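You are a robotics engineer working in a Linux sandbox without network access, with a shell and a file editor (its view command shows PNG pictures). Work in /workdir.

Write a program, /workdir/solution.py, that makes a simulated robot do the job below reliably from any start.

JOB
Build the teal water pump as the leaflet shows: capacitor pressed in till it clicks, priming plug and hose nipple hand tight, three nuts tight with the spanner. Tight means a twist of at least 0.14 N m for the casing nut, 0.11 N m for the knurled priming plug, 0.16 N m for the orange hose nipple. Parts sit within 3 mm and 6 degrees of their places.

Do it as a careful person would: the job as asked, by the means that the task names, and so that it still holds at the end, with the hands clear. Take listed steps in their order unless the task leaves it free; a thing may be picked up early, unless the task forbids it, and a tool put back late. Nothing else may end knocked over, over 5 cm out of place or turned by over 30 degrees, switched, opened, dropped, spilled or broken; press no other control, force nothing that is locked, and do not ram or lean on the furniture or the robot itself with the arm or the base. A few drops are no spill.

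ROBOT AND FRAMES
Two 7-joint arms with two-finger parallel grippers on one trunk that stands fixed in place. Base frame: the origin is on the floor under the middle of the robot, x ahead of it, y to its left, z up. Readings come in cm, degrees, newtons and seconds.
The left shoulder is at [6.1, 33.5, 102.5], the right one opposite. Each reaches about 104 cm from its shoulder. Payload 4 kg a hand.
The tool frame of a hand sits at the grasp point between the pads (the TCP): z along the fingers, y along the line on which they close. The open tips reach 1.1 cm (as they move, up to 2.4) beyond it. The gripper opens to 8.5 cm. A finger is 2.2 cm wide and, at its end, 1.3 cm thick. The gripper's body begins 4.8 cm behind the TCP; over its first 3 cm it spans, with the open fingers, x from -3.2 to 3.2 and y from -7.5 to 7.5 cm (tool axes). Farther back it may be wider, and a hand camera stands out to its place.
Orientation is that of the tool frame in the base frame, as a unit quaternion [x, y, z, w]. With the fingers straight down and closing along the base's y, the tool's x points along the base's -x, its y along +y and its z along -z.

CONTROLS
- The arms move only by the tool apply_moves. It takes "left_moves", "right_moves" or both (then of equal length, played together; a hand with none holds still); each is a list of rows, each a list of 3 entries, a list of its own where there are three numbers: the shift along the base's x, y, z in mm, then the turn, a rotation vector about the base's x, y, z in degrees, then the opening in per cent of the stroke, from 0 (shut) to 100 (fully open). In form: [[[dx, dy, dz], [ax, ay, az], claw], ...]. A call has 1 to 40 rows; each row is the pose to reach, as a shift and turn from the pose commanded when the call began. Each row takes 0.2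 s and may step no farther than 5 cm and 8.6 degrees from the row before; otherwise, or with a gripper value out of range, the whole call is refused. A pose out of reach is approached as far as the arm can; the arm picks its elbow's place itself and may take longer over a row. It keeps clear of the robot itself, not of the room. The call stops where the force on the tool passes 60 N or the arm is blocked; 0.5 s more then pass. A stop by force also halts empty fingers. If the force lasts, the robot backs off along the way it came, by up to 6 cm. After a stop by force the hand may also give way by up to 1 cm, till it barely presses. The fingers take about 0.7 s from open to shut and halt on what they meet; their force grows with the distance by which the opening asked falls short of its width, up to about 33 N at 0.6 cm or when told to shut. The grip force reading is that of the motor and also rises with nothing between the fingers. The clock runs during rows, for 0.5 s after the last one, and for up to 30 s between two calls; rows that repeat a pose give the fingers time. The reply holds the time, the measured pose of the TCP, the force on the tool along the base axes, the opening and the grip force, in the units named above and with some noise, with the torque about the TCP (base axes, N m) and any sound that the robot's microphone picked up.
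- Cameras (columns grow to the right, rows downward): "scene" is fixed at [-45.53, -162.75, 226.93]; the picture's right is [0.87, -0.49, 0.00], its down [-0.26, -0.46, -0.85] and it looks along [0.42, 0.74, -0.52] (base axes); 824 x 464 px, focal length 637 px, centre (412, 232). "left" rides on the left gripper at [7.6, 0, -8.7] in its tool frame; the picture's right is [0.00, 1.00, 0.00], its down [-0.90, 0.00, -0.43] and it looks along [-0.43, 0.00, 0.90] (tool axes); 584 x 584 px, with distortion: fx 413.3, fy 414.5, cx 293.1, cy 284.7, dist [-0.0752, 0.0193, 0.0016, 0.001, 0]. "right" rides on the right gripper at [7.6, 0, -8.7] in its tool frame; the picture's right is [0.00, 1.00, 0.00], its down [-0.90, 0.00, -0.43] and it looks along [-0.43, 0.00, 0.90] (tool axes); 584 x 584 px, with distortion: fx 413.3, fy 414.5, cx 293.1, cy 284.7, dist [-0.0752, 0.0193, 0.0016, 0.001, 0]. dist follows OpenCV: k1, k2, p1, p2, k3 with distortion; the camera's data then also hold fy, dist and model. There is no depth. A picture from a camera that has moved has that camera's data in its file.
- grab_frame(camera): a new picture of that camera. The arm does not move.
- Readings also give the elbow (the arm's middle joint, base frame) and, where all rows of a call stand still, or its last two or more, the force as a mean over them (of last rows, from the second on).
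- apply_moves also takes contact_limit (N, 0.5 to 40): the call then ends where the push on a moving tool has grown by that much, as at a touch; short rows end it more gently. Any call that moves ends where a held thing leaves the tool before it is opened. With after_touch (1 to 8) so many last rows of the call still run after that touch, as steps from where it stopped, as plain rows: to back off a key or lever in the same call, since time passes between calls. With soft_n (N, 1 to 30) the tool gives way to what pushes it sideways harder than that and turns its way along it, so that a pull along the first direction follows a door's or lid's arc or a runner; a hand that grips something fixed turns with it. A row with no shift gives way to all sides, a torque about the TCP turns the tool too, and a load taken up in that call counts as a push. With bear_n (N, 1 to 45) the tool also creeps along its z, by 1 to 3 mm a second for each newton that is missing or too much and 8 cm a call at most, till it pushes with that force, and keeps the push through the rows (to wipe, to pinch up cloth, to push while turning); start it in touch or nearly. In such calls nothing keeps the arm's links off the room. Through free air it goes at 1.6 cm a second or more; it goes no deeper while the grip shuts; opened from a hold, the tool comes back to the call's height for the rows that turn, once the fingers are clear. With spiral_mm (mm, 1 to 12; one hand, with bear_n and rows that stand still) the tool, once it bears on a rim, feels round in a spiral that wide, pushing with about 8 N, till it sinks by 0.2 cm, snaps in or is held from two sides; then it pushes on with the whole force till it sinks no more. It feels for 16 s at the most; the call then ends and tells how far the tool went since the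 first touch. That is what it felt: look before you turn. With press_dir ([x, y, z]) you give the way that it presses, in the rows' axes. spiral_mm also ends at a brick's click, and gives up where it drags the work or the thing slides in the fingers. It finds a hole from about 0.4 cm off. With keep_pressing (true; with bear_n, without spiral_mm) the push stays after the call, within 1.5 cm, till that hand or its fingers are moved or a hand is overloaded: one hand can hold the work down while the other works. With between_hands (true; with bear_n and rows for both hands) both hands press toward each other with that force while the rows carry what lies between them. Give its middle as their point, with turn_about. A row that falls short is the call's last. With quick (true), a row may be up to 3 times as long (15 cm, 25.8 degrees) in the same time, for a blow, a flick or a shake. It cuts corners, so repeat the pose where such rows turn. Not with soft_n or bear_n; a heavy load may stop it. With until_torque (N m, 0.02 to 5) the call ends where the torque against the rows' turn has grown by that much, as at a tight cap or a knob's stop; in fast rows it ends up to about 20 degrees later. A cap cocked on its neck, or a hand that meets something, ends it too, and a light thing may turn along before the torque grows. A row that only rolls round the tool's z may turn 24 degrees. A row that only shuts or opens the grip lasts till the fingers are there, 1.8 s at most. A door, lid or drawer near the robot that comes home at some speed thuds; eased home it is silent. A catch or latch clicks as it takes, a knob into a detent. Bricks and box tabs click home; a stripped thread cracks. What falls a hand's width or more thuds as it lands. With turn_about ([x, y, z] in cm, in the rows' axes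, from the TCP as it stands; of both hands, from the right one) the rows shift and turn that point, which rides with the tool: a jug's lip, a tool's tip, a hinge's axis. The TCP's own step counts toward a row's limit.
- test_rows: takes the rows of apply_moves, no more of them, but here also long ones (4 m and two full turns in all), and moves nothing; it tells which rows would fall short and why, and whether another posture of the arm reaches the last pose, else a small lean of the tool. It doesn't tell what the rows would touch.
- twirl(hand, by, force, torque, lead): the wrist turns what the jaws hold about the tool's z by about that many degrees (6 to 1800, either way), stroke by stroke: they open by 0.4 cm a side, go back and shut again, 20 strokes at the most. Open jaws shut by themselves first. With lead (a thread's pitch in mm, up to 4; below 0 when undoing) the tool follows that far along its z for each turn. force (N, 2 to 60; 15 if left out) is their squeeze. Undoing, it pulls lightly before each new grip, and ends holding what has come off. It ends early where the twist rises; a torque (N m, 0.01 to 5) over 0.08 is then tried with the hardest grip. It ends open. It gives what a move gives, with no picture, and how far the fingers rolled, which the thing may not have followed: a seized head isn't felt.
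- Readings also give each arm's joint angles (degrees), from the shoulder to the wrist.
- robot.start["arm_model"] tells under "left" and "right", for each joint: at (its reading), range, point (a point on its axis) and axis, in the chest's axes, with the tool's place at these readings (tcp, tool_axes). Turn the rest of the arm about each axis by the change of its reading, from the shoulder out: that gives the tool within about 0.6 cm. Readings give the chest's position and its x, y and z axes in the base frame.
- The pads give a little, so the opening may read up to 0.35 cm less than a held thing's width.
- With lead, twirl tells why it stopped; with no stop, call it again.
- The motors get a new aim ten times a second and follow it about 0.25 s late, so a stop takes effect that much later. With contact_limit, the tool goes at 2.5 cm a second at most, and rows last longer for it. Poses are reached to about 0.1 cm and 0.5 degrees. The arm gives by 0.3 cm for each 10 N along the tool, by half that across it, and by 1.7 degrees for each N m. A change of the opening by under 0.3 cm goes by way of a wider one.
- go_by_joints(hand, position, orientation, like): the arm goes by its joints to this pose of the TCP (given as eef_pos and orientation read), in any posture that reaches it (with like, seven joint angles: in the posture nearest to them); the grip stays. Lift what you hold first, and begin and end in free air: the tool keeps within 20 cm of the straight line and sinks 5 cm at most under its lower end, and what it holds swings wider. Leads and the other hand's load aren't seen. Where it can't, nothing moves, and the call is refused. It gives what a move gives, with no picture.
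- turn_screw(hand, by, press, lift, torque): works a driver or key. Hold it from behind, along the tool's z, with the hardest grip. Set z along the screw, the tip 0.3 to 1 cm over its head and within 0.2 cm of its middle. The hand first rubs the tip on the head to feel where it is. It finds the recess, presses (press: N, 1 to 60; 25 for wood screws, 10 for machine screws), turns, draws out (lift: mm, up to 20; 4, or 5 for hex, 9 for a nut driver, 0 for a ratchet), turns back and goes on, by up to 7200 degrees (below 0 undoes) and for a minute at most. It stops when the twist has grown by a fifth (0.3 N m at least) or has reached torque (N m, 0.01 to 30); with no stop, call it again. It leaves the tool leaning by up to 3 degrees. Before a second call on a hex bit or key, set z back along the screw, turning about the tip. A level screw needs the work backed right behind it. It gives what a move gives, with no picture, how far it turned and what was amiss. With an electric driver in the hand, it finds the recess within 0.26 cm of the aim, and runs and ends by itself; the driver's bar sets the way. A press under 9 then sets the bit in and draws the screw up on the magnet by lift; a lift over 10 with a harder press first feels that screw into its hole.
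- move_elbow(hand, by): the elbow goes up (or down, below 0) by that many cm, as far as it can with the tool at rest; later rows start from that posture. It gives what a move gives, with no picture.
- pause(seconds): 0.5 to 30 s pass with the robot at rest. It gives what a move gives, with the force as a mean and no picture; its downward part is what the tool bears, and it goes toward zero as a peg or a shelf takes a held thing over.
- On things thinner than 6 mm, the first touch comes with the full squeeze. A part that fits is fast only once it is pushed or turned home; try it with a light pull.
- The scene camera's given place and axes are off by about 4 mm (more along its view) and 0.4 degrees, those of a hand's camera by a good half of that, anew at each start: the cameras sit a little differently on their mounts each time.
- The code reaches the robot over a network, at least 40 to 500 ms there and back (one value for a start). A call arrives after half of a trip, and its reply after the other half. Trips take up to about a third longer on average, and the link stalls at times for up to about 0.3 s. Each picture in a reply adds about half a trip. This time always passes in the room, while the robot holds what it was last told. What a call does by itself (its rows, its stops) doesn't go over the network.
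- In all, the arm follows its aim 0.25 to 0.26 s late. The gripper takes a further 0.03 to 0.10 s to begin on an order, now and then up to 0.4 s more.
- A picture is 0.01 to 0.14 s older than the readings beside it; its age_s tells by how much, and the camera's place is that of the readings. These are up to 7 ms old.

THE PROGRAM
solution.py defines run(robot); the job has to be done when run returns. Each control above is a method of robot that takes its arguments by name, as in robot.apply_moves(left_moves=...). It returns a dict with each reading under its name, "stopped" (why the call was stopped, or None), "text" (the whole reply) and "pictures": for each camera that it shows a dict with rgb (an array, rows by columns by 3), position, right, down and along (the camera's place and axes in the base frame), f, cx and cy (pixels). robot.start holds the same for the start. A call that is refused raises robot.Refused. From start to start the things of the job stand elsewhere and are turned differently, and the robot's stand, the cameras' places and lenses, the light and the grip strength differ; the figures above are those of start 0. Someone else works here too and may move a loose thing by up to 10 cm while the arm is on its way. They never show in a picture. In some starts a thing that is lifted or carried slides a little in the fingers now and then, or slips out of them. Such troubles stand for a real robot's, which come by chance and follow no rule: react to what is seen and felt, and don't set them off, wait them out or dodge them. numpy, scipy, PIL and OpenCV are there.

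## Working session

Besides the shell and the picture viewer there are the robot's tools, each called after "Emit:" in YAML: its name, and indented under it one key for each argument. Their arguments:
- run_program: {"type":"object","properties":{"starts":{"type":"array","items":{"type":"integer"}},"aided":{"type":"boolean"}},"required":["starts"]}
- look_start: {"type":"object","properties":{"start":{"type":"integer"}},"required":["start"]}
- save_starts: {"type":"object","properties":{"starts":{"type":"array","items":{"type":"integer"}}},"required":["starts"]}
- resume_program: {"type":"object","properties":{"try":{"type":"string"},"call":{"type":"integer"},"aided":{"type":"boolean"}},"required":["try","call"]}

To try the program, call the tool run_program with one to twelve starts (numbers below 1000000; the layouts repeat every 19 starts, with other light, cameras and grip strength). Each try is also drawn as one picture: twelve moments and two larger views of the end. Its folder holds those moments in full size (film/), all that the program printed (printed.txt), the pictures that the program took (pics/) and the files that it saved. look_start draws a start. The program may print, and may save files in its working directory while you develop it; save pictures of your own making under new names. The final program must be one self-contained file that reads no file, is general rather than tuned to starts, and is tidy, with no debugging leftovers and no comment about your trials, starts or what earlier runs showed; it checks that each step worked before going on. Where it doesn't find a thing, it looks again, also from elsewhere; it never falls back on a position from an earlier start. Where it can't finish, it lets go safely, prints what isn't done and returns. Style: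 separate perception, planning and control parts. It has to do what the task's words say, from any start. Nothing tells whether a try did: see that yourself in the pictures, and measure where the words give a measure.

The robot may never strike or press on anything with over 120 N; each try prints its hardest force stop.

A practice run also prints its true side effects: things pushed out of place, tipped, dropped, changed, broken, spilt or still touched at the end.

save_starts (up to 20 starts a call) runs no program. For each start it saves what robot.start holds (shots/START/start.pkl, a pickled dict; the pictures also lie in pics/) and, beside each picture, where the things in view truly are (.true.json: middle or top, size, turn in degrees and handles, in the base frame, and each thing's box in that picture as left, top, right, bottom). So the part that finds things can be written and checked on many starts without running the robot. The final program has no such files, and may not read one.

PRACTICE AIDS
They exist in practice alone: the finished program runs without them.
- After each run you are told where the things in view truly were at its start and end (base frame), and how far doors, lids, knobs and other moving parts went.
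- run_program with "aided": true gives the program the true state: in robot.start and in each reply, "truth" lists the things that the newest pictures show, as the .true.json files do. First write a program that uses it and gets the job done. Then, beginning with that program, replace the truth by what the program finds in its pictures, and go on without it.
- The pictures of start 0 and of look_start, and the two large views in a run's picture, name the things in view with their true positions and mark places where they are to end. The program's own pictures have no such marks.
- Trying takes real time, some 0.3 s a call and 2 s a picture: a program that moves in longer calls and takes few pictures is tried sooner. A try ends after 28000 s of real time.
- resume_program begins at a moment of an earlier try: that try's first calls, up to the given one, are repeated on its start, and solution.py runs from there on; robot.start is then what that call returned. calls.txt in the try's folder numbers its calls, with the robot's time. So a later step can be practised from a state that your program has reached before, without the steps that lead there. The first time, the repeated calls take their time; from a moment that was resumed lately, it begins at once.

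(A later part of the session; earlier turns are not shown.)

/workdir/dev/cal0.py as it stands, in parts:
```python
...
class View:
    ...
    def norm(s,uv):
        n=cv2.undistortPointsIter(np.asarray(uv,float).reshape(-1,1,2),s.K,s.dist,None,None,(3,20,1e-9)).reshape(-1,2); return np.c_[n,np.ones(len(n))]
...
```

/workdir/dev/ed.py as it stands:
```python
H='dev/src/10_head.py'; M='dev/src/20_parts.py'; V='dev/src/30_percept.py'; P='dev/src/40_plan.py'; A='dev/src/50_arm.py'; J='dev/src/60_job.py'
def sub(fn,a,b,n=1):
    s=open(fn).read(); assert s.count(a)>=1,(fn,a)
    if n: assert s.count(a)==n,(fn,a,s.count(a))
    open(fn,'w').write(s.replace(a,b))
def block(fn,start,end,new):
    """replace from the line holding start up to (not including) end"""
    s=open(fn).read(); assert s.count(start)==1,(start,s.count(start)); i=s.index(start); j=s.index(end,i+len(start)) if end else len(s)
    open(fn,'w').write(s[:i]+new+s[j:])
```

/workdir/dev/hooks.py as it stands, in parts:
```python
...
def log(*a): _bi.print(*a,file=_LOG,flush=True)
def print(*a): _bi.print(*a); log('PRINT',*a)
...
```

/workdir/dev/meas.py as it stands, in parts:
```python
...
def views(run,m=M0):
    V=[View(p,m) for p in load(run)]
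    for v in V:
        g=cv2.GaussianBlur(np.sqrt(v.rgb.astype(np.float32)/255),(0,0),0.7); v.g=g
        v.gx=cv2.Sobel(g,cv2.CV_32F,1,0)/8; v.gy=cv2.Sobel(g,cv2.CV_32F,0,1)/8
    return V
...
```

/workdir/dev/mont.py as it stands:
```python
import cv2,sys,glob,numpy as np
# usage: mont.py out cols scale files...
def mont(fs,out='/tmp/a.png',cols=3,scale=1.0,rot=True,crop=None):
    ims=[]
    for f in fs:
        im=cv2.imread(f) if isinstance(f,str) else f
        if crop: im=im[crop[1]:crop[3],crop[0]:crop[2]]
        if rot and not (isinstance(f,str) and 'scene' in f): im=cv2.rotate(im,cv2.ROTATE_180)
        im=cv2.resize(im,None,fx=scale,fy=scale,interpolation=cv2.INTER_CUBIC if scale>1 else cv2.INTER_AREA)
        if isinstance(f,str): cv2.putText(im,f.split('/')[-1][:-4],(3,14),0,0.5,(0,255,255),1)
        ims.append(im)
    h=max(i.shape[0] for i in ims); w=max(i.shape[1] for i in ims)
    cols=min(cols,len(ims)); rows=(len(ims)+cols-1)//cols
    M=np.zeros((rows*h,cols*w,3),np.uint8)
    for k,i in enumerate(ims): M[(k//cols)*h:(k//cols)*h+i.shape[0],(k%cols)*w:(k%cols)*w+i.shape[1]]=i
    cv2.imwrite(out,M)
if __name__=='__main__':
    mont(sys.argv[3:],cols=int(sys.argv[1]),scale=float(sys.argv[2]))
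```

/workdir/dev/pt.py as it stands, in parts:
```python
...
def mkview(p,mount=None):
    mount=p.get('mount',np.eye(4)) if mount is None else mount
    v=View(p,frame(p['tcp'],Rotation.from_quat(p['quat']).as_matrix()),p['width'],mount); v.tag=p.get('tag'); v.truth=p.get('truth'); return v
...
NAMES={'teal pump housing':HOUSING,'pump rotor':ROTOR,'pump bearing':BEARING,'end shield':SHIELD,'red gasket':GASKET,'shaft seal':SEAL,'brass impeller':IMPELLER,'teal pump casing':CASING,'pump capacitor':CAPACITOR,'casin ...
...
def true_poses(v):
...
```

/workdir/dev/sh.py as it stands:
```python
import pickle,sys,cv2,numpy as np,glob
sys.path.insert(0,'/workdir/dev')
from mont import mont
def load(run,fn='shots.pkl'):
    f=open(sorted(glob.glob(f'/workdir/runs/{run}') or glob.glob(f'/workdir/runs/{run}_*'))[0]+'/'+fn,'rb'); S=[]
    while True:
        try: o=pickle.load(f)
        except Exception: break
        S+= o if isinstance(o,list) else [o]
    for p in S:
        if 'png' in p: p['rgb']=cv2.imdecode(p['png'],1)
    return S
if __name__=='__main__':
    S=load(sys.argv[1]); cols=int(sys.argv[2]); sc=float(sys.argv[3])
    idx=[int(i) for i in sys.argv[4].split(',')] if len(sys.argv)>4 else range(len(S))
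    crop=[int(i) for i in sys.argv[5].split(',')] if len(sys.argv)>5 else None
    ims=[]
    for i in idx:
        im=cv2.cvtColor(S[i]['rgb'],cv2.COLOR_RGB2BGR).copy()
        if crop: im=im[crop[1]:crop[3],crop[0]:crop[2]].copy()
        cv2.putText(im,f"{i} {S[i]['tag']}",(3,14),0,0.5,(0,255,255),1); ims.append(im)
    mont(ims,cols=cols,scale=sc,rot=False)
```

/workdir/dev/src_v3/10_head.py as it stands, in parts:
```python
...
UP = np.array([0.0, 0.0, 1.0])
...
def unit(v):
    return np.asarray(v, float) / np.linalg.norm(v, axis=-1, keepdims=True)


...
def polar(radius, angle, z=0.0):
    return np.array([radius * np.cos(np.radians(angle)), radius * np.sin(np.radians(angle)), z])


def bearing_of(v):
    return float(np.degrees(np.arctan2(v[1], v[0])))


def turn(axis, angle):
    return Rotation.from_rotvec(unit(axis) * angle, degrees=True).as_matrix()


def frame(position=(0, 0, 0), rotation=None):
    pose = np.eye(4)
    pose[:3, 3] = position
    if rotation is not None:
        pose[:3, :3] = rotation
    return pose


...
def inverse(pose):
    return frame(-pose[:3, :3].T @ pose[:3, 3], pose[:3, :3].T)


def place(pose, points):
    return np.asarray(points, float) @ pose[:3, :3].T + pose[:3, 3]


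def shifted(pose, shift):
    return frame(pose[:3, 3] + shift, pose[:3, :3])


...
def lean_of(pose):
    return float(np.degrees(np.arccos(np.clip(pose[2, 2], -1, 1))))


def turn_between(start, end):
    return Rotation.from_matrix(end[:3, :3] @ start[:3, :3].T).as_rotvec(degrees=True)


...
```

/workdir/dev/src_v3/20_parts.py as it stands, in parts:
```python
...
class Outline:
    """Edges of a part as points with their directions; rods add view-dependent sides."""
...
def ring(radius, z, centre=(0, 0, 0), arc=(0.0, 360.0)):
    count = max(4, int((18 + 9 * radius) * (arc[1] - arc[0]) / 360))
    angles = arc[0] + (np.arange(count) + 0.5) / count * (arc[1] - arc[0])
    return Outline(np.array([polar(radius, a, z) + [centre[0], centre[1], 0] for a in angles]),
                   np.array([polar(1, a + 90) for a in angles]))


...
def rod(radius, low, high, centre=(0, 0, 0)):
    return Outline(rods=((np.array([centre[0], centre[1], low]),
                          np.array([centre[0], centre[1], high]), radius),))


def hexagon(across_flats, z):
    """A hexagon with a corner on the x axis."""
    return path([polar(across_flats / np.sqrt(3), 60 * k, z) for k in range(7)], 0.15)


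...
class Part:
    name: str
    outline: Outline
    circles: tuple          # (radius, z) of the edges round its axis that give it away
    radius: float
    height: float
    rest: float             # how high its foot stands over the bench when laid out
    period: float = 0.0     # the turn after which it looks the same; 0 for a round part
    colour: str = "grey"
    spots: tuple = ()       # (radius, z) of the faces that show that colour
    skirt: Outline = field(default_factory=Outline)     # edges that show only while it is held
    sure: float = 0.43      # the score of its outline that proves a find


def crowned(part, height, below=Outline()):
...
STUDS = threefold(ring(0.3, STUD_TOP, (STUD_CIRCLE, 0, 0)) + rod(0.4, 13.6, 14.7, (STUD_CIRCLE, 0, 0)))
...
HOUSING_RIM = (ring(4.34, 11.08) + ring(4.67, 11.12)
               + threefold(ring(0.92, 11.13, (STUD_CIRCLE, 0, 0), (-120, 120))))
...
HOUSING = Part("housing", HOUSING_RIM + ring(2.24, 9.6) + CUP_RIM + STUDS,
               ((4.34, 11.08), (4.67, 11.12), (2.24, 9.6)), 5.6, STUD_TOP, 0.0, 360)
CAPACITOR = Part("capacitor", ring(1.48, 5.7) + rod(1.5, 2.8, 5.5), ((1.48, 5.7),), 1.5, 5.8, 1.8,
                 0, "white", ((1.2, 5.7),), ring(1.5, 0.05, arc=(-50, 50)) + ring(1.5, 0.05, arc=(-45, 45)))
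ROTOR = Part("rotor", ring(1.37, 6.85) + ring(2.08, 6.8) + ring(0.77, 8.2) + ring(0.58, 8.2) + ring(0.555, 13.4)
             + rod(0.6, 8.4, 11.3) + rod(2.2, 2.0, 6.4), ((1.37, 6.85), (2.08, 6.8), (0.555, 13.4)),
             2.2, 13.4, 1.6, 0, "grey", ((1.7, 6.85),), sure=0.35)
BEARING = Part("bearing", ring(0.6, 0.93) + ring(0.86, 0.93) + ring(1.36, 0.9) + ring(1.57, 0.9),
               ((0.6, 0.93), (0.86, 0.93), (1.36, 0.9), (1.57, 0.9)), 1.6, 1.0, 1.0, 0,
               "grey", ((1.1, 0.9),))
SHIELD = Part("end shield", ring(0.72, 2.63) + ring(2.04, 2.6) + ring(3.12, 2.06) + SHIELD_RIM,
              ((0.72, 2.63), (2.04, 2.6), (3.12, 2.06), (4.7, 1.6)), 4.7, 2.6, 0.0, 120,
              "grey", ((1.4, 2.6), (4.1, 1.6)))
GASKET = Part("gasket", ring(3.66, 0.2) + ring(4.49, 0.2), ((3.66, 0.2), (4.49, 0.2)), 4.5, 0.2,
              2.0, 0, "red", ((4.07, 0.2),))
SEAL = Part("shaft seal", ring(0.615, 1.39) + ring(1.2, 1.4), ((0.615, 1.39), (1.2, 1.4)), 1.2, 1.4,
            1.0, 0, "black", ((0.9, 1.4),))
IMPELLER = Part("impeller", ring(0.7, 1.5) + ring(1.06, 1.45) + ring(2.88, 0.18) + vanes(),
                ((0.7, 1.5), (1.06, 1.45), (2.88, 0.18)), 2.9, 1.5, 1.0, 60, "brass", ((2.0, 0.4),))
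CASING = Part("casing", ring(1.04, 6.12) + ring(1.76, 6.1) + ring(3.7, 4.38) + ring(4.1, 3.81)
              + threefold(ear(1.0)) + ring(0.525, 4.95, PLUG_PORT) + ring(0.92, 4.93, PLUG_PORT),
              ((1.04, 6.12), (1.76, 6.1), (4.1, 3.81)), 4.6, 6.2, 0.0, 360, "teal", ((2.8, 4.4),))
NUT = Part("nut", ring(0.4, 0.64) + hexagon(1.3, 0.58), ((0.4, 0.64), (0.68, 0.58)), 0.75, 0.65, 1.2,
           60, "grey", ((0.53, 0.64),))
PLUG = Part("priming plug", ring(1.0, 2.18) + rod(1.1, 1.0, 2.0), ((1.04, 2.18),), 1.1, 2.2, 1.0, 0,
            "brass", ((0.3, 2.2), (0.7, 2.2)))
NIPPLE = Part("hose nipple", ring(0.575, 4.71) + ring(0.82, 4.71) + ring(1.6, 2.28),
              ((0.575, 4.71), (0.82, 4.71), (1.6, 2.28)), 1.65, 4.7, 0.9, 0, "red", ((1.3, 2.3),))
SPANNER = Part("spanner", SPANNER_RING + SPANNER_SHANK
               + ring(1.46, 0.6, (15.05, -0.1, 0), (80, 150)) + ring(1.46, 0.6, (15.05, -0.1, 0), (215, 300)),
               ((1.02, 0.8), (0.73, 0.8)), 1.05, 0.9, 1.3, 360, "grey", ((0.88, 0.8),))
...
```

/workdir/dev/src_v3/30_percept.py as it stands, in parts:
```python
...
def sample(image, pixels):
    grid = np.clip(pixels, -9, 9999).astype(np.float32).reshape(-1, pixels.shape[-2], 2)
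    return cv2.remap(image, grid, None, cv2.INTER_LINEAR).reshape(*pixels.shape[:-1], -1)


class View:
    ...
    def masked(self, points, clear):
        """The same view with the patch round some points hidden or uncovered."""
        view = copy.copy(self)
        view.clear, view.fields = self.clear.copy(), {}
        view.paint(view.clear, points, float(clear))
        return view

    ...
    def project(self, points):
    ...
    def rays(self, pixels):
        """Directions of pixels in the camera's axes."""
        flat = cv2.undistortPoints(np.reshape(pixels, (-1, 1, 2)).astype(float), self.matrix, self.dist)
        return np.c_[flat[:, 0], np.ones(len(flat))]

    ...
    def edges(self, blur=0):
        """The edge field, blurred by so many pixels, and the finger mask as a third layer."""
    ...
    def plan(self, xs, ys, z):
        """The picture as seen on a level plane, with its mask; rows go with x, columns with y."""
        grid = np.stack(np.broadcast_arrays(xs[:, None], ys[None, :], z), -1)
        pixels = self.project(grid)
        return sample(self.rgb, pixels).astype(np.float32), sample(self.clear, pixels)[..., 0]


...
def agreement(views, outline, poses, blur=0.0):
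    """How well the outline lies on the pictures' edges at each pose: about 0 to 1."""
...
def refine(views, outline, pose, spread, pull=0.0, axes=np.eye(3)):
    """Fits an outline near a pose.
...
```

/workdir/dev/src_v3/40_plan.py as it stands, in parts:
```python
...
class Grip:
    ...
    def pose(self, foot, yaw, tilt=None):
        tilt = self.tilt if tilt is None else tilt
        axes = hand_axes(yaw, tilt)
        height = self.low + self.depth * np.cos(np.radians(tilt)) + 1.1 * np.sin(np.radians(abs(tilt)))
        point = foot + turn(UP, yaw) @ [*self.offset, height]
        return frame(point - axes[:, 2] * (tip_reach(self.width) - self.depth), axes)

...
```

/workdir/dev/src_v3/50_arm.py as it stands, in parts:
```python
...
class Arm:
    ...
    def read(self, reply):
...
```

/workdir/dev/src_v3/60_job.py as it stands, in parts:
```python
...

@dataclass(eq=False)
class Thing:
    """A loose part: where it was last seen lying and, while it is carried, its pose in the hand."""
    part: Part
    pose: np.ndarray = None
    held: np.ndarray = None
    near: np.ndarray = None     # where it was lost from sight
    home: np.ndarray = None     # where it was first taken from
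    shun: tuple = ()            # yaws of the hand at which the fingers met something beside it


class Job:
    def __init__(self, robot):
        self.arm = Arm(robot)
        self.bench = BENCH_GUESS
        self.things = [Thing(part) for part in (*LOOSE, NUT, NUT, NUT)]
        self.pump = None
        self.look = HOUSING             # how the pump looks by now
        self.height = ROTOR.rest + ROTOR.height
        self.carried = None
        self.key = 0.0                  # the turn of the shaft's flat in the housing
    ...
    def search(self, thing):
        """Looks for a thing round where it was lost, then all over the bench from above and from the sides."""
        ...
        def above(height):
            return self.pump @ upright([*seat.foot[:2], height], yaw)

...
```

```bash
cd /workdir && cat > /tmp/e1.py <<'E'
exec(open('dev/ed.py').read())
sub(M,'''def hexagon(across_flats, z):''','''@dataclass
class Solid:
    """A turned part from any side: cylinders given as (radius, low, high), and the radius of its bore."""
    cylinders: tuple
    bore: float = 0.0

    def __post_init__(self):
        ends = [ring(self.bore, z) for z in (0.0, self.cylinders[-1][2]) if self.bore]
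        self.edges = sum((rod(r, low, high) + ring(r, low) + ring(r, high) for r, low, high in self.cylinders),
                         sum(ends, Outline()))

    def seen_from(self, eye):
        points, tangents = self.edges.seen_from(eye)
        probes = points[:, None] + unit(eye - points)[:, None] * np.geomspace(0.1, 9, 24)[:, None]
        radius, z = np.hypot(probes[..., 0], probes[..., 1]), probes[..., 2]
        hidden = np.any([(radius < r - 0.02) & (z > low) & (z < high) for r, low, high in self.cylinders], (0, 2))
        return points[~hidden], tangents[~hidden]


def hexagon(across_flats, z):''')
sub(M,'''    sure: float = 0.43      # the score of its outline that proves a find
''','''    sure: float = 0.43      # the score of its outline that proves a find
    solid: Solid = None     # its shape, if it can tumble
''')
sub(M,'''ring(1.5, 0.05, arc=(-45, 45)))''','''ring(1.5, 0.05, arc=(-45, 45)),
                 solid=Solid(((1.5, 0.03, 5.75),)))''')
sub(M,'''((1.7, 6.85),), sure=0.35)''','''((1.7, 6.85),), sure=0.35,
             solid=Solid(((0.6, 0, 1.6), (2.2, 2.0, 6.85), (0.77, 6.85, 8.2), (0.6, 8.2, 13.4))))''')
sub(M,'''"grey", ((1.1, 0.9),))''','''"grey", ((1.1, 0.9),), solid=Solid(((1.58, 0.05, 0.95),), 0.6))''')
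sub(M,'''"black", ((0.9, 1.4),))''','''"black", ((0.9, 1.4),), solid=Solid(((1.2, 0, 1.4),), 0.615))''')
sub(M,'''"brass", ((2.0, 0.4),))''','''"brass", ((2.0, 0.4),),
                solid=Solid(((2.88, 0, 0.18), (1.06, 0.18, 1.5)), 0.62))''')
sub(M,'''"grey", ((0.53, 0.64),))''','''"grey", ((0.53, 0.64),), solid=Solid(((0.7, 0, 0.64),), 0.4))''')
sub(M,'''"brass", ((0.3, 2.2), (0.7, 2.2)))''','''"brass", ((0.3, 2.2), (0.7, 2.2)), solid=Solid(((0.44, 0, 0.8), (1.08, 0.8, 2.18))))''')
sub(M,'''"red", ((1.3, 2.3),))''','''"red", ((1.3, 2.3),),
              solid=Solid(((1.02, 0, 0.9), (1.62, 0.9, 2.33), (0.86, 2.33, 4.7)), 0.575))''')
E
python3 /tmp/e1.py && cat > dev/rec.py <<'E'
def background(rgb, white):
    """Which pixels show the green mat, and which the wooden holders."""
    r, g, b = np.moveaxis((cv2.GaussianBlur(rgb.astype(np.float32), (0, 0), 1.0) + 4) / white, -1, 0)
    return (g > 1.04 * r) & (g < 1.35 * r) & (g > b), (r > 1.2 * g) & (r < 1.7 * g) & (g > 1.25 * b)
E
cat > /tmp/t.py <<'E'
exec(open('/workdir/dev/pt.py').read()); exec(open('/workdir/dev/rec.py').read())
ims=[]
for k in (0,2,3,5,7,9,12,13,15,16,17):
    S=load(f'028_start{k}'); m=S[-1]['mount']
    v=mkview(S[-2],m)
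    mat,wood=background(v.rgb,v.white)
    c=(cv2.GaussianBlur(v.rgb.astype(np.float32),(0,0),1)+4)/v.white
    im,cl=v.plan(np.arange(50,88,.2),np.arange(0,30,.2),74.); im=(im+4)/v.white
    rg=im[...,0]/im[...,1]; bg=im[...,2]/im[...,1]
    print(k,np.round(v.white,2),'mat',np.round([np.median(rg[rg<1]),np.median(bg[rg<1]),np.median(im[...,1][rg<1])],2),'wood',np.round(np.percentile(rg[(rg>1.2)&(bg<.8)],[10,50,80]),2),np.round(np.percentile(bg[(rg>1.2)&(bg<.8)],[10,50,90]),2))
    if k in (0,3,12,15):
        o=cv2.cvtColor(v.rgb,cv2.COLOR_RGB2BGR); p=o.copy(); p[mat]=(255,0,0); p[wood]=(255,0,255); ims+=[o,p]
mont(ims,cols=4,scale=0.66,rot=False)
E
python3 /tmp/t.py
```

```text
0 [1.   1.   0.97] mat [  0.92   1.   123.  ] wood [1.27 1.3  1.32] [0.66 0.7  0.74]
2 [1.02 1.   1.  ] mat [ 0.91  0.99 99.  ] wood [1.26 1.3  1.33] [0.63 0.68 0.74]
3 [1.05 1.   0.97] mat [  0.9    0.99 115.  ] wood [1.23 1.26 1.29] [0.65 0.69 0.73]
5 [1. 1. 1.] mat [  0.9    0.98 110.  ] wood [1.26 1.3  1.33] [0.64 0.68 0.73]
7 [1.07 1.   0.9 ] mat [  0.9   1.  114. ] wood [1.24 1.27 1.29] [0.66 0.7  0.75]
9 [1.13 1.   0.86] mat [  0.9    0.98 105.  ] wood [1.23 1.27 1.31] [0.66 0.71 0.77]
12 [1.03 1.   0.9 ] mat [ 0.89  1.01 99.  ] wood [1.25 1.29 1.33] [0.56 0.69 0.74]
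13 [0.98 1.   1.  ] mat [  0.91   0.97 116.  ] wood [1.24 1.29 1.31] [0.66 0.69 0.74]
15 [1. 1. 1.] mat [  0.91   0.98 126.  ] wood [1.25 1.29 1.31] [0.63 0.68 0.72]
16 [0.99 1.   0.95] mat [  0.91   1.   111.  ] wood [1.25 1.31 1.33] [0.63 0.7  0.74]
17 [1.07 1.   0.92] mat [  0.9   1.  124. ] wood [1.25 1.29 1.31] [0.65 0.69 0.74]
```

View /tmp/a.png

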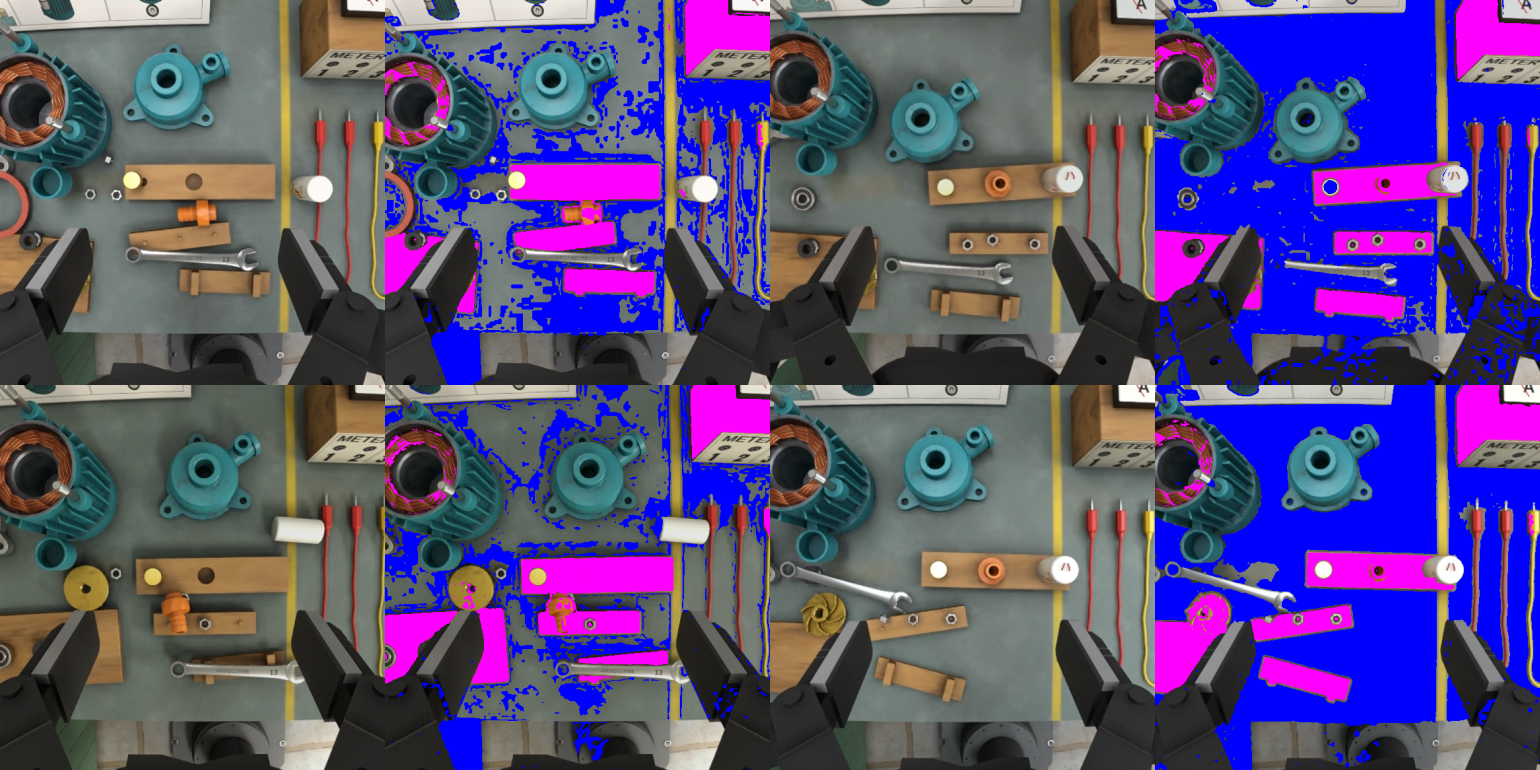

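```bash
cd /workdir && cat > dev/rec.py <<'E'
def background(view):
    """Which pixels show the green mat, and which the wooden holders."""
    r, g, b = np.moveaxis((cv2.GaussianBlur(view.rgb.astype(np.float32), (0, 0), 1.0) + 4) / view.white, -1, 0)
    return np.hypot((r / g - 0.9) / 0.06, (b / g - 0.98) / 0.1) < 1, np.hypot((r / g - 1.28) / 0.13, (b / g - 0.7) / 0.13) < 1


def novelties(views, earlier, part, known, level):
    """Points on a level where something of a part's size has turned up since earlier pictures, the plainest first.

    known: (points, pose) of the things that are accounted for.
    """
    found = []
    for view, before in zip(views, earlier):
        for points in known:
            view = view.masked(points, False)
        now, was = (cv2.GaussianBlur(rgb.astype(np.float32), (0, 0), 1.0) for rgb in (view.rgb, before))
        change = np.maximum(now - cv2.dilate(was, np.ones((3, 3))), cv2.erode(was, np.ones((3, 3))) - now).max(2)
        fresh = np.clip(change / 30, 0, 1) * view.clear * ~np.logical_or(*background(view))
        size = min(part.radius, 2.5) * view.matrix[0, 0] / (view.eye[2] - level)
        density = cv2.GaussianBlur(fresh, (0, 0), 0.7 * size)
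        for row, column in np.argwhere((density == maximum_filter(density, int(3 * size))) & (density > 0.1)):
            ray = view.pose[:3, :3] @ view.rays([column, row])[0]
            found.append((density[row, column], view.eye + ray * (level - view.eye[2]) / ray[2]))
    return [point for _, point in sorted(found, key=lambda item: -item[0])]
E
cat > /tmp/t.py <<'E'
exec(open('/workdir/dev/pt.py').read()); exec(open('/workdir/dev/rec.py').read())
for k in (0,2,3,5,7,9,12,13,15,16,17):
    S=load(f'028_start{k}'); m=S[-1]['mount']
    A=[mkview(p,m) for p in S[:4]]; B=[mkview(p,m) for p in S[-4:]]
    T={}; T0={}
    for p in S[-4:]:
        for t in p['truth']:
            if t['name'] in NAMES: T[(t['name'],tuple(np.round(np.array(t['centre'])/1.5)) if 'nut' in t['name'] else 0)]=t
    home=[t for p in S[:4] for t in p['truth']]
    def hull(t):
        P=NAMES[t['name']]; c=np.array(t['centre']); r={SPANNER:None,HOUSING:7.5,SHIELD:6,CASING:6}.get(P,P.radius if t['tilt']<20 else max(P.radius,P.height/2))
        if r is None:
            return np.array([c+polar(a,t['yaw'])+polar(b,t['yaw']+90) for a in (-8.7,8.7) for b in (-1.3,1.3)])
        return np.vstack([ring(r+.2,z).points+[c[0],c[1],0] for z in (74,t['foot_top_z'][1])])
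    out=[]
    for key,t in T.items():
        P=NAMES[t['name']]
        if P is HOUSING or any(h['name']==t['name'] and np.linalg.norm(np.array(h['centre'])-t['centre'])<1.0 for h in home): continue
        pts=novelties(B,[a.rgb for a in A],P,[hull(o) for o in T.values() if o is not t],75.3)
        pts=[p for p in pts if 47<p[0]<89 and -8<p[1]<61]; seeds=[]
        for p in pts:
            if all(np.linalg.norm(p-s)>2.5 for s in seeds): seeds.append(p)
        d=[np.linalg.norm((s-t['centre'])[:2]) for s in seeds]; lim=1.5+0.4*max(P.radius,P.height)
        r=next((i for i,x in enumerate(d) if x<lim),None)
        out.append(f"{P.name.split()[-1][:4]}/t{t['tilt']}:{r}"+(f"({d[r]:.1f})" if r is not None else '')+f"/{len(seeds)}")
    print(k,' '.join(out))
E
time python3 /tmp/t.py
```

```text
0 bear/t0:0(0.5)/14 gask/t4:0(3.1)/6 seal/t0:0(0.2)/28 capa/t180:0(1.4)/13 nut/t90:None/55 nut/t0:3(0.5)/56 nut/t180:2(0.2)/55 plug/t0:0(1.0)/36 nipp/t93:0(0.3)/11 span/t5:1(0.3)/36
2 roto/t90:0(3.0)/13 shie/t0:0(2.6)/6 impe/t0:0(0.7)/7 capa/t90:0(1.7)/23 nut/t0:None/47 nipp/t90:0(0.4)/18 span/t7:2(1.2)/37
3 roto/t9:0(5.5)/5 bear/t180:0(0.2)/9 shie/t0:0(0.2)/3 seal/t0:0(0.5)/22 casi/t0:0(2.6)/3 nut/t0:2(0.1)/38 span/t1:3(0.5)/30
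5 roto/t90:0(1.9)/3 casi/t0:0(2.1)/3 nut/t0:1(0.3)/32 span/t7:1(0.4)/20
7 roto/t90:0(2.4)/12 casi/t0:0(2.4)/9 capa/t113:0(2.7)/18 span/t6:2(0.0)/42
9 roto/t90:0(1.5)/7 impe/t0:0(0.4)/7 capa/t112:0(0.6)/10 nut/t0:2(1.1)/45 span/t7:1(0.2)/26
12 roto/t100:1(2.7)/14 impe/t180:0(0.2)/8 capa/t90:0(0.2)/18 nut/t0:0(0.6)/41 nut/t180:None/42 nipp/t69:0(0.2)/17
13 roto/t90:1(3.3)/9 bear/t180:None/8 gask/t83:None/5 seal/t0:0(0.2)/23 plug/t90:None/25 span/t2:None/28
15 roto/t90:0(1.6)/12 seal/t0:None/37 impe/t14:0(0.2)/8 casi/t0:0(1.6)/9 nut/t90:1(0.5)/56 span/t174:0(1.9)/44
16 roto/t90:1(3.0)/6 bear/t0:None/15 seal/t0:0(0.3)/27 impe/t180:0(1.0)/3 casi/t0:0(2.0)/4 capa/t90:0(0.3)/17 nut/t0:4(0.3)/46
17 roto/t90:0(4.5)/13 shie/t0:None/9 gask/t0:None/11 impe/t166:0(0.5)/8 casi/t0:0(2.6)/6 span/t5:2(0.5)/41
real	0m47.249s
user	0m43.489s
sys	0m1.011s
```

```bash
cd /workdir && cat > /tmp/t2.py <<'E'
exec(open('/workdir/dev/pt.py').read()); exec(open('/workdir/dev/rec.py').read())
ims=[]
for k,i in ((0,2),(13,1),(12,2),(16,0)):
    S=load(f'028_start{k}'); m=S[-1]['mount']
    a,view=mkview(S[i],m),mkview(S[i-4],m)
    print(np.round(a.eye-view.eye,2),np.round(turn_between(a.pose,view.pose),2),np.median(a.rgb/(view.rgb+1e-3)))
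    now, was = (cv2.GaussianBlur(rgb.astype(np.float32), (0, 0), 1.0) for rgb in (view.rgb, a.rgb))
    change = np.maximum(now - cv2.dilate(was, np.ones((3, 3))), cv2.erode(was, np.ones((3, 3))) - now).max(2)
    fresh = np.clip(change / 30, 0, 1) * view.clear * ~np.logical_or(*background(view))
    ims+=[cv2.cvtColor(view.rgb,cv2.COLOR_RGB2BGR),cv2.cvtColor((fresh*255).astype(np.uint8),cv2.COLOR_GRAY2BGR)]
mont(ims,cols=4,scale=0.66,rot=False)
E
python3 /tmp/t2.py
```

```text
[-0.11 -0.05 -0.01] [-0.17  0.39  0.2 ] 0.9541911893802337
[-0.05 -0.03  0.01] [-0.18  0.3  -0.18] 0.9999782613421447
[-0.08  0.04 -0.03] [0.28 0.09 0.33] 1.1441338366321023
[-0.03  0.01 -0.05] [0.05 0.06 0.2 ] 0.999989011109768
```

View /tmp/a.png

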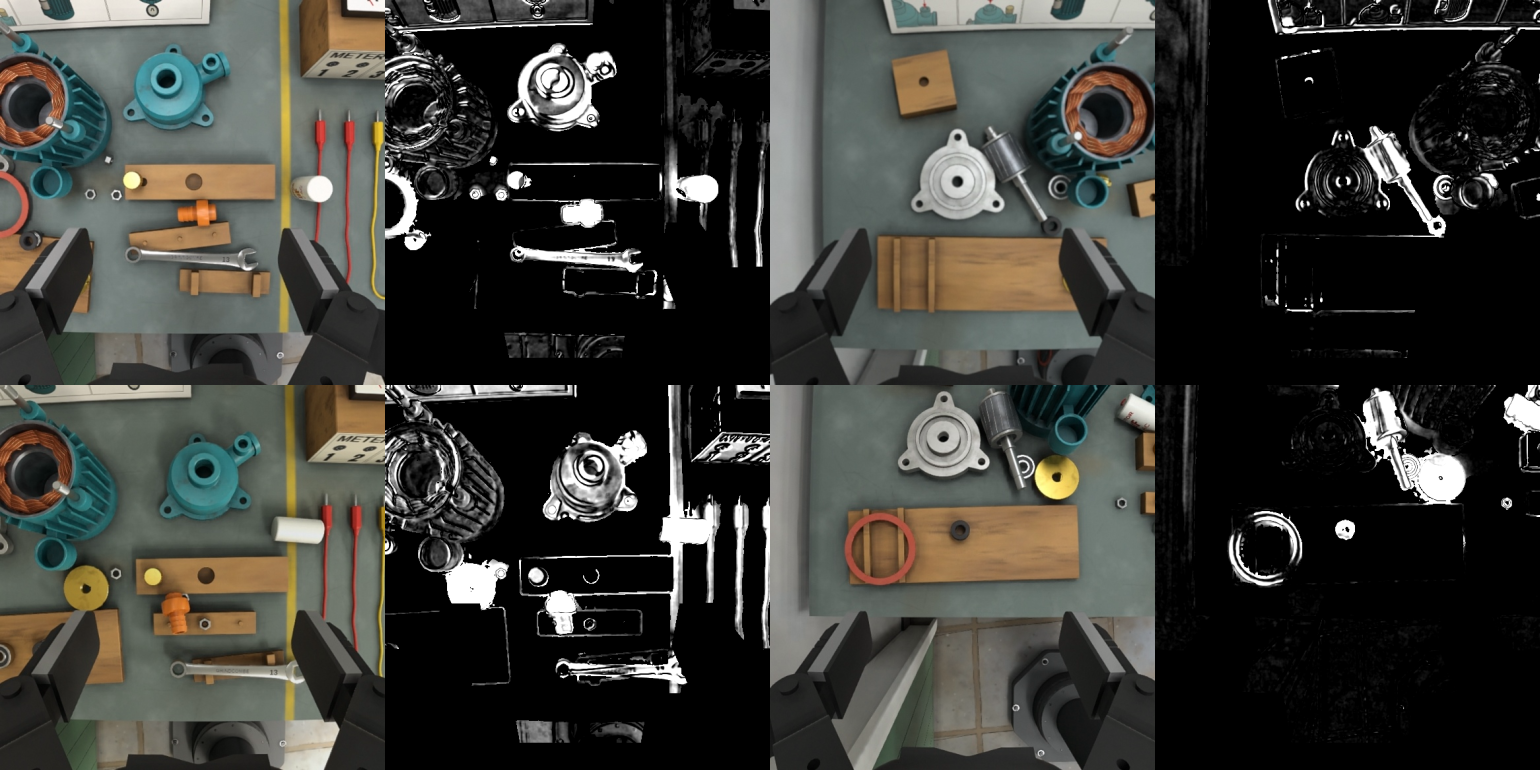

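```bash
cd /workdir && cat > dev/rec.py <<'E'
MAP_STEP = 0.15
MAP_XS, MAP_YS = np.arange(46.0, 91.0, MAP_STEP), np.arange(-10.0, 62.0, MAP_STEP)


def bench_map(view, level):
    """The bench as a view shows it on a level, with its colour cast and exposure taken out, and its mask."""
    image, clear = view.plan(MAP_XS, MAP_YS, level)
    image = (cv2.GaussianBlur(image, (0, 0), 0.7) + 4) / view.white
    return (image / np.median(image[is_mat(image) & (clear > 0.9)])).astype(np.float32), clear > 0.9


def is_mat(image):
    return np.hypot((image[..., 0] / image[..., 1] - 0.9) / 0.06, (image[..., 2] / image[..., 1] - 0.98) / 0.1) < 1


def is_wood(image):
    return np.hypot(image[..., 0] / image[..., 1] - 1.28, image[..., 2] / image[..., 1] - 0.7) < 0.13


def novelties(maps, earlier, part, level):
    """Points where something of a part's size has turned up on the bench, the plainest first."""
    found, near = [], np.ones((3, 3))
    size = min(part.radius, 2.5) / MAP_STEP
    for (now, clear), (was, _) in zip(maps, earlier):
        change = np.maximum(now - cv2.dilate(was, near), cv2.erode(was, near) - now).max(2)
        plain = is_mat(now) | is_wood(now) | (part.colour != "teal") & (now[..., 1] > 1.3 * now[..., 0])
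        density = cv2.GaussianBlur(np.clip(4 * change - 0.3, 0, 1) * (clear & ~plain), (0, 0), 0.7 * size)
        peaks = np.argwhere((density == maximum_filter(density, int(3 * size))) & (density > 0.1))
        found += [(density[i, j], np.array([MAP_XS[i], MAP_YS[j], level])) for i, j in peaks]
    return [point for _, point in sorted(found, key=lambda item: -item[0])]
E
cat > /tmp/t.py <<'E'
exec(open('/workdir/dev/pt.py').read()); exec(open('/workdir/dev/rec.py').read())
def hulls(t):
    P=NAMES[t['name']]; c=np.array(t['centre'])
    if t['tilt']<=4:
        import types
        q,pose=true_poses(types.SimpleNamespace(truth=[t]))[0]; pts=q.outline.points
        if q is HOUSING: pts=(STUDS+HOUSING_RIM).points; return [place(pose,pts)]
        return [place(pose,np.r_[pts,pts*[1,1,0]]*[1.1,1.1,1] if q is not SPANNER else pts)]
    if P is SPANNER: return [np.array([c+polar(a,t['yaw'])+polar(b,t['yaw']+90) for a in (-8.7,8.7) for b in (-1.3,1.3)])]
    r=min(max(P.radius,P.height/2),4)
    return [np.vstack([ring(r,z).points+[c[0],c[1],0] for z in (75,c[2]+1)])]
for k in (0,2,3,5,7,9,12,13,15,16,17):
    S=load(f'028_start{k}'); m=S[-1]['mount']
    A=[bench_map(mkview(p,m),75.3) for p in S[:4]]; B=[mkview(p,m) for p in S[-4:]]
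    T={}
    for p in S[-4:]:
        for t in p['truth']:
            if t['name'] in NAMES: T[(t['name'],tuple(np.round(np.array(t['centre'])/1.5)) if 'nut' in t['name'] else 0)]=t
    home=[t for p in S[:4] for t in p['truth']]
    out=[]
    for key,t in T.items():
        P=NAMES[t['name']]
        if P is HOUSING or any(h['name']==t['name'] and np.linalg.norm(np.array(h['centre'])-t['centre'])<1.0 for h in home): continue
        maps=[]
        for v in B:
            for o in T.values():
                if o is not t:
                    for h in hulls(o): v=v.masked(h,False)
            maps.append(bench_map(v,75.3))
        pts=novelties(maps,A,P,75.3); seeds=[]
        for p in pts:
            if all(np.linalg.norm(p-s)>2.5 for s in seeds): seeds.append(p)
        d=[np.linalg.norm((s-t['centre'])[:2]) for s in seeds]; lim=1.5+0.4*max(P.radius,P.height)
        r=next((i for i,x in enumerate(d) if x<lim),None)
        out.append(f"{P.name.split()[-1][:4]}/t{t['tilt']}:{r}"+(f"({d[r]:.1f})" if r is not None else '')+f"/{len(seeds)}")
    print(k,' '.join(out))
E
time python3 /tmp/t.py
```

```text
0 bear/t0:0(0.7)/4 gask/t4:None/3 seal/t0:0(0.2)/8 capa/t180:0(2.9)/3 nut/t90:2(0.1)/19 nut/t0:1(0.4)/19 nut/t180:1(0.2)/18 plug/t0:0(1.6)/10 nipp/t93:0(0.3)/3 span/t5:1(0.4)/10
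2 roto/t90:0(1.5)/3 shie/t0:0(2.8)/5 impe/t0:0(1.0)/4 capa/t90:0(0.2)/7 nut/t0:10(0.8)/18 nipp/t90:0(0.6)/5 span/t7:2(0.6)/14
3 roto/t9:0(4.8)/3 bear/t180:0(0.2)/3 shie/t0:0(1.3)/2 seal/t0:0(0.5)/5 casi/t0:0(1.0)/3 nut/t0:1(0.1)/10 span/t1:None/9
5 roto/t90:0(2.1)/1 casi/t0:0(2.6)/4 nut/t0:2(0.5)/9 span/t7:1(0.4)/6
7 roto/t90:0(2.3)/3 casi/t0:0(3.1)/8 capa/t113:0(1.0)/6 span/t6:2(0.3)/13
9 roto/t90:0(2.4)/3 impe/t0:0(0.6)/4 capa/t112:0(0.8)/4 nut/t0:3(0.9)/13 span/t7:2(0.5)/9
12 roto/t100:0(2.9)/4 impe/t180:0(0.3)/3 capa/t90:0(0.1)/10 nut/t0:2(0.4)/22 nut/t180:21(1.1)/23 nipp/t69:0(0.9)/7
13 roto/t90:0(2.1)/4 bear/t180:3(0.8)/6 gask/t83:None/4 seal/t0:0(0.4)/6 plug/t90:0(0.5)/6 span/t2:0(0.2)/9
15 roto/t90:0(1.3)/2 seal/t0:None/9 impe/t14:0(0.2)/2 casi/t0:0(2.4)/3 nut/t90:1(0.4)/21 span/t174:1(1.8)/16
16 roto/t90:0(3.1)/6 bear/t0:0(1.5)/7 seal/t0:0(0.3)/13 impe/t180:0(0.3)/4 casi/t0:0(2.5)/6 capa/t90:0(0.5)/8 nut/t0:5(0.4)/21
17 roto/t90:0(3.9)/5 shie/t0:None/5 gask/t0:None/8 impe/t166:0(0.5)/6 casi/t0:0(2.6)/4 span/t5:3(0.5)/13
real	0m38.569s
user	0m31.871s
sys	0m1.921s
```

```bash
cd /workdir && cat >> dev/rec.py <<'E'


def tumbled(views, part, seed):
    """The likeliest poses of a part near a point, whichever way up; the first view is from above."""
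    reach = 1.2 + 0.25 * max(part.height, part.radius)
    steps = np.arange(-reach, reach, 0.3)
    middles = seed + np.array(list(itertools.product(steps, steps, [0.0])))
    yaws = np.arange(0, 360, np.clip(60 / part.height, 5, 15))
    found = []
    for yaw, lean in [(0, 0), (0, 180), *itertools.product(yaws, (65, 90, 115))]:
        rotation = turn(UP, yaw) @ turn([0, 1, 0], lean)
        poses = np.tile(frame(rotation=rotation), (len(middles), 1, 1))
        poses[:, :3, 3] = middles - rotation[:, 2] * part.height / 2
        scores = agreement(views[:1], part.solid, poses, 0.12)
        found.append((scores.max(), poses[scores.argmax()]))
    poses = [pose for _, pose in found[:2] + sorted(found[2:], key=lambda item: -item[0])[:8]]
    sight = (views[0].eye - seed) / (views[0].eye - seed)[2]
    lines = [[shifted(pose, sight * rise) for rise in np.arange(-1.4, 3.5, 0.3)] for pose in poses]
    return [line[agreement(views, part.solid, line, 0.12).argmax()] for line in lines]


def study(views, part, seed):
    fits = []
    for pose in tumbled(views, part, seed):
        pose, score = refine(views, part.solid, pose, (0.35, 0.35, 0.35, 12, 12, 0), 0.002, pose[:3, :3])
        n = np.mean([len(part.solid.seen_from(place(inverse(pose), v.eye))[0]) for v in views])
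        fits.append((pose, score, n))
    return fits
E
cat > /tmp/t3.py <<'E'
exec(open('/workdir/dev/pt.py').read()); exec(open('/workdir/dev/rec.py').read())
import re
PN=dict(capacitor=CAPACITOR,rotor=ROTOR,plug=PLUG,nipple=NIPPLE,nut=NUT,impeller=IMPELLER,bearing=BEARING,seal=SEAL,shield=SHIELD,gasket=GASKET,spanner=SPANNER,casing=CASING)
def cases(names,starts=(0,2,3,5,7,9,12,13,15,16,17)):
    for k in starts:
        S=load(f'028_start{k}'); m=S[-1]['mount']
        for l in open(f'/workdir/runs/028_start{k}/log.txt'):
            g=re.search(r'DROP (\w+) .* now (\[.*?\]) yaw (\S+) tilt (\d+) .* pic (\d+)',l)
            if g and g[1] in names:
                i=int(g[5]); c=np.array(eval(g[2]))
                V=[mkview(p,m) for p in S[i:i+3] if p['width']>8 and p['tcp'][2]>87]
                V=[v for v in V if sample(v.clear,v.project(c[None]))[0,0]>.5]
                if V: yield k,i,PN[g[1]],c,int(g[4]),V
if __name__=='__main__':
    rng=np.random.default_rng(0); R=[]
    for k,i,P,c,tilt,V in cases(sys.argv[1].split(',')):
        t0=time.time(); seed=np.r_[c[:2]+rng.normal(0,0.4,2),75.3]
        F=study(V,P,seed); F.sort(key=lambda f:-f[1]*f[2]**0.25); out=[]; seen=[]
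        for pose,s,n in F:
            if all(pose[:3,2]@q<0.9 for q in seen):
                seen.append(pose[:3,2]); e=place(pose,UP*P.height/2)-c
                out.append(f"l{lean_of(pose):.0f} b{bearing_of(pose[:3,2]):.0f} e{np.linalg.norm(e):.1f} s{s:.2f} n{n:.0f}")
        print(k,i,P.name[:5],len(V),'t',tilt,'|',' | '.join(out[:3]),f"{time.time()-t0:.0f}s",flush=True)
E
(python3 /tmp/t3.py capacitor,rotor,impeller > /tmp/o1 2>&1 &) ; python3 /tmp/t3.py plug,nipple > /tmp/o2 2>&1; sleep 45; sort -k3,3 -s /tmp/o1 /tmp/o2
```

```text
0 11 capac 3 t 180 | l180 b98 e0.1 s0.80 n70 | l0 b-71 e0.1 s0.80 n71 | l120 b-10 e2.7 s0.23 n92 5s
2 11 capac 3 t 90 | l90 b-67 e0.1 s0.65 n87 | l90 b113 e0.0 s0.65 n87 | l10 b119 e1.6 s0.19 n53 5s
3 11 capac 3 t 0 | l178 b-108 e4.3 s0.24 n71 | l42 b-65 e4.8 s0.21 n91 | l91 b94 e3.2 s0.21 n87 4s
5 11 capac 3 t 0 | l0 b24 e0.1 s0.80 n71 | l180 b-139 e0.1 s0.80 n70 | l90 b-84 e4.0 s0.23 n87 4s
0 61 hose  3 t 93 | l92 b94 e0.1 s0.49 n141 | l171 b-80 e2.0 s0.20 n123 | l78 b7 e2.3 s0.16 n151 8s
2 65 hose  3 t 85 | l85 b-21 e0.0 s0.49 n151 | l89 b158 e2.2 s0.20 n140 | l7 b46 e1.5 s0.17 n122 7s
7 65 hose  3 t 0 | l0 b-26 e0.1 s0.68 n115 | l178 b-133 e1.3 s0.45 n121 | l66 b25 e1.8 s0.20 n148 6s
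9 65 hose  3 t 0 | l0 b-105 e0.0 s0.68 n115 | l179 b-146 e1.4 s0.48 n119 | l76 b7 e1.1 s0.20 n139 7s
12 69 hose  3 t 66 | l67 b-166 e0.1 s0.46 n138 | l98 b-89 e2.7 s0.19 n151 | l80 b85 e2.6 s0.16 n151 6s
16 61 hose  3 t 0 | l0 b-97 e0.1 s0.67 n115 | l179 b165 e1.4 s0.44 n122 | l29 b-140 e1.5 s0.26 n136 6s
2 35 impel 3 t 0 | l1 b95 e0.1 s0.58 n137 | l180 b78 e1.1 s0.55 n95 | l40 b172 e1.5 s0.24 n145 5s
3 31 impel 3 t 0 | l1 b104 e0.1 s0.56 n139 | l179 b155 e1.1 s0.54 n97 | l41 b6 e0.5 s0.22 n144 4s
5 37 impel 3 t 0 | l2 b88 e0.1 s0.56 n139 | l176 b-161 e1.2 s0.54 n97 | l137 b-149 e0.7 s0.21 n99 4s
0 55 primi 3 t 0 | l4 b-63 e0.2 s0.49 n46 | l37 b20 e0.6 s0.31 n56 | l176 b112 e0.7 s0.28 n84 4s
2 59 primi 3 t 0 | l4 b-65 e0.1 s0.55 n47 | l175 b147 e0.7 s0.31 n84 | l48 b51 e0.6 s0.33 n59 5s
3 55 primi 3 t 0 | l3 b-62 e0.1 s0.57 n46 | l177 b138 e0.7 s0.32 n84 | l44 b52 e0.7 s0.34 n58 3s
5 61 primi 3 t 0 | l3 b-46 e0.1 s0.57 n46 | l177 b138 e0.8 s0.32 n84 | l43 b46 e0.6 s0.33 n59 3s
7 59 primi 3 t 0 | l2 b-55 e0.1 s0.62 n46 | l177 b126 e0.8 s0.36 n84 | l45 b53 e0.6 s0.37 n58 4s
9 59 primi 3 t 0 | l2 b-83 e0.1 s0.56 n46 | l177 b100 e0.8 s0.31 n84 | l34 b23 e0.8 s0.33 n55 4s
12 63 primi 3 t 0 | l2 b-84 e0.1 s0.53 n46 | l28 b-117 e0.5 s0.35 n55 | l178 b78 e0.7 s0.29 n84 4s
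13 63 primi 3 t 90 | l18 b-23 e0.8 s0.28 n53 | l46 b-24 e0.5 s0.20 n63 | l58 b168 e0.5 s0.20 n62 3s
15 54 primi 3 t 0 | l3 b-44 e0.1 s0.57 n46 | l45 b51 e0.6 s0.36 n59 | l177 b115 e0.7 s0.31 n84 3s
16 55 primi 3 t 0 | l3 b-68 e0.1 s0.56 n46 | l45 b49 e0.6 s0.35 n60 | l177 b117 e0.7 s0.32 n84 3s
17 59 primi 3 t 0 | l2 b-47 e0.1 s0.61 n46 | l177 b128 e0.8 s0.35 n84 | l45 b50 e0.6 s0.35 n59 4s
0 78 rotor 2 t 0 | l176 b-104 e4.9 s0.31 n126 | l3 b-121 e5.5 s0.22 n132 | l107 b179 e9.3 s0.15 n228 30s
2 82 rotor 3 t 90 | l90 b-151 e0.4 s0.26 n215 | l62 b-146 e2.2 s0.15 n219 | l90 b106 e5.6 s0.11 n218 24s
3 73 rotor 3 t 9 | l178 b75 e4.6 s0.30 n121 | l99 b7 e7.0 s0.14 n208 | l3 b49 e4.1 s0.15 n153 21s
```

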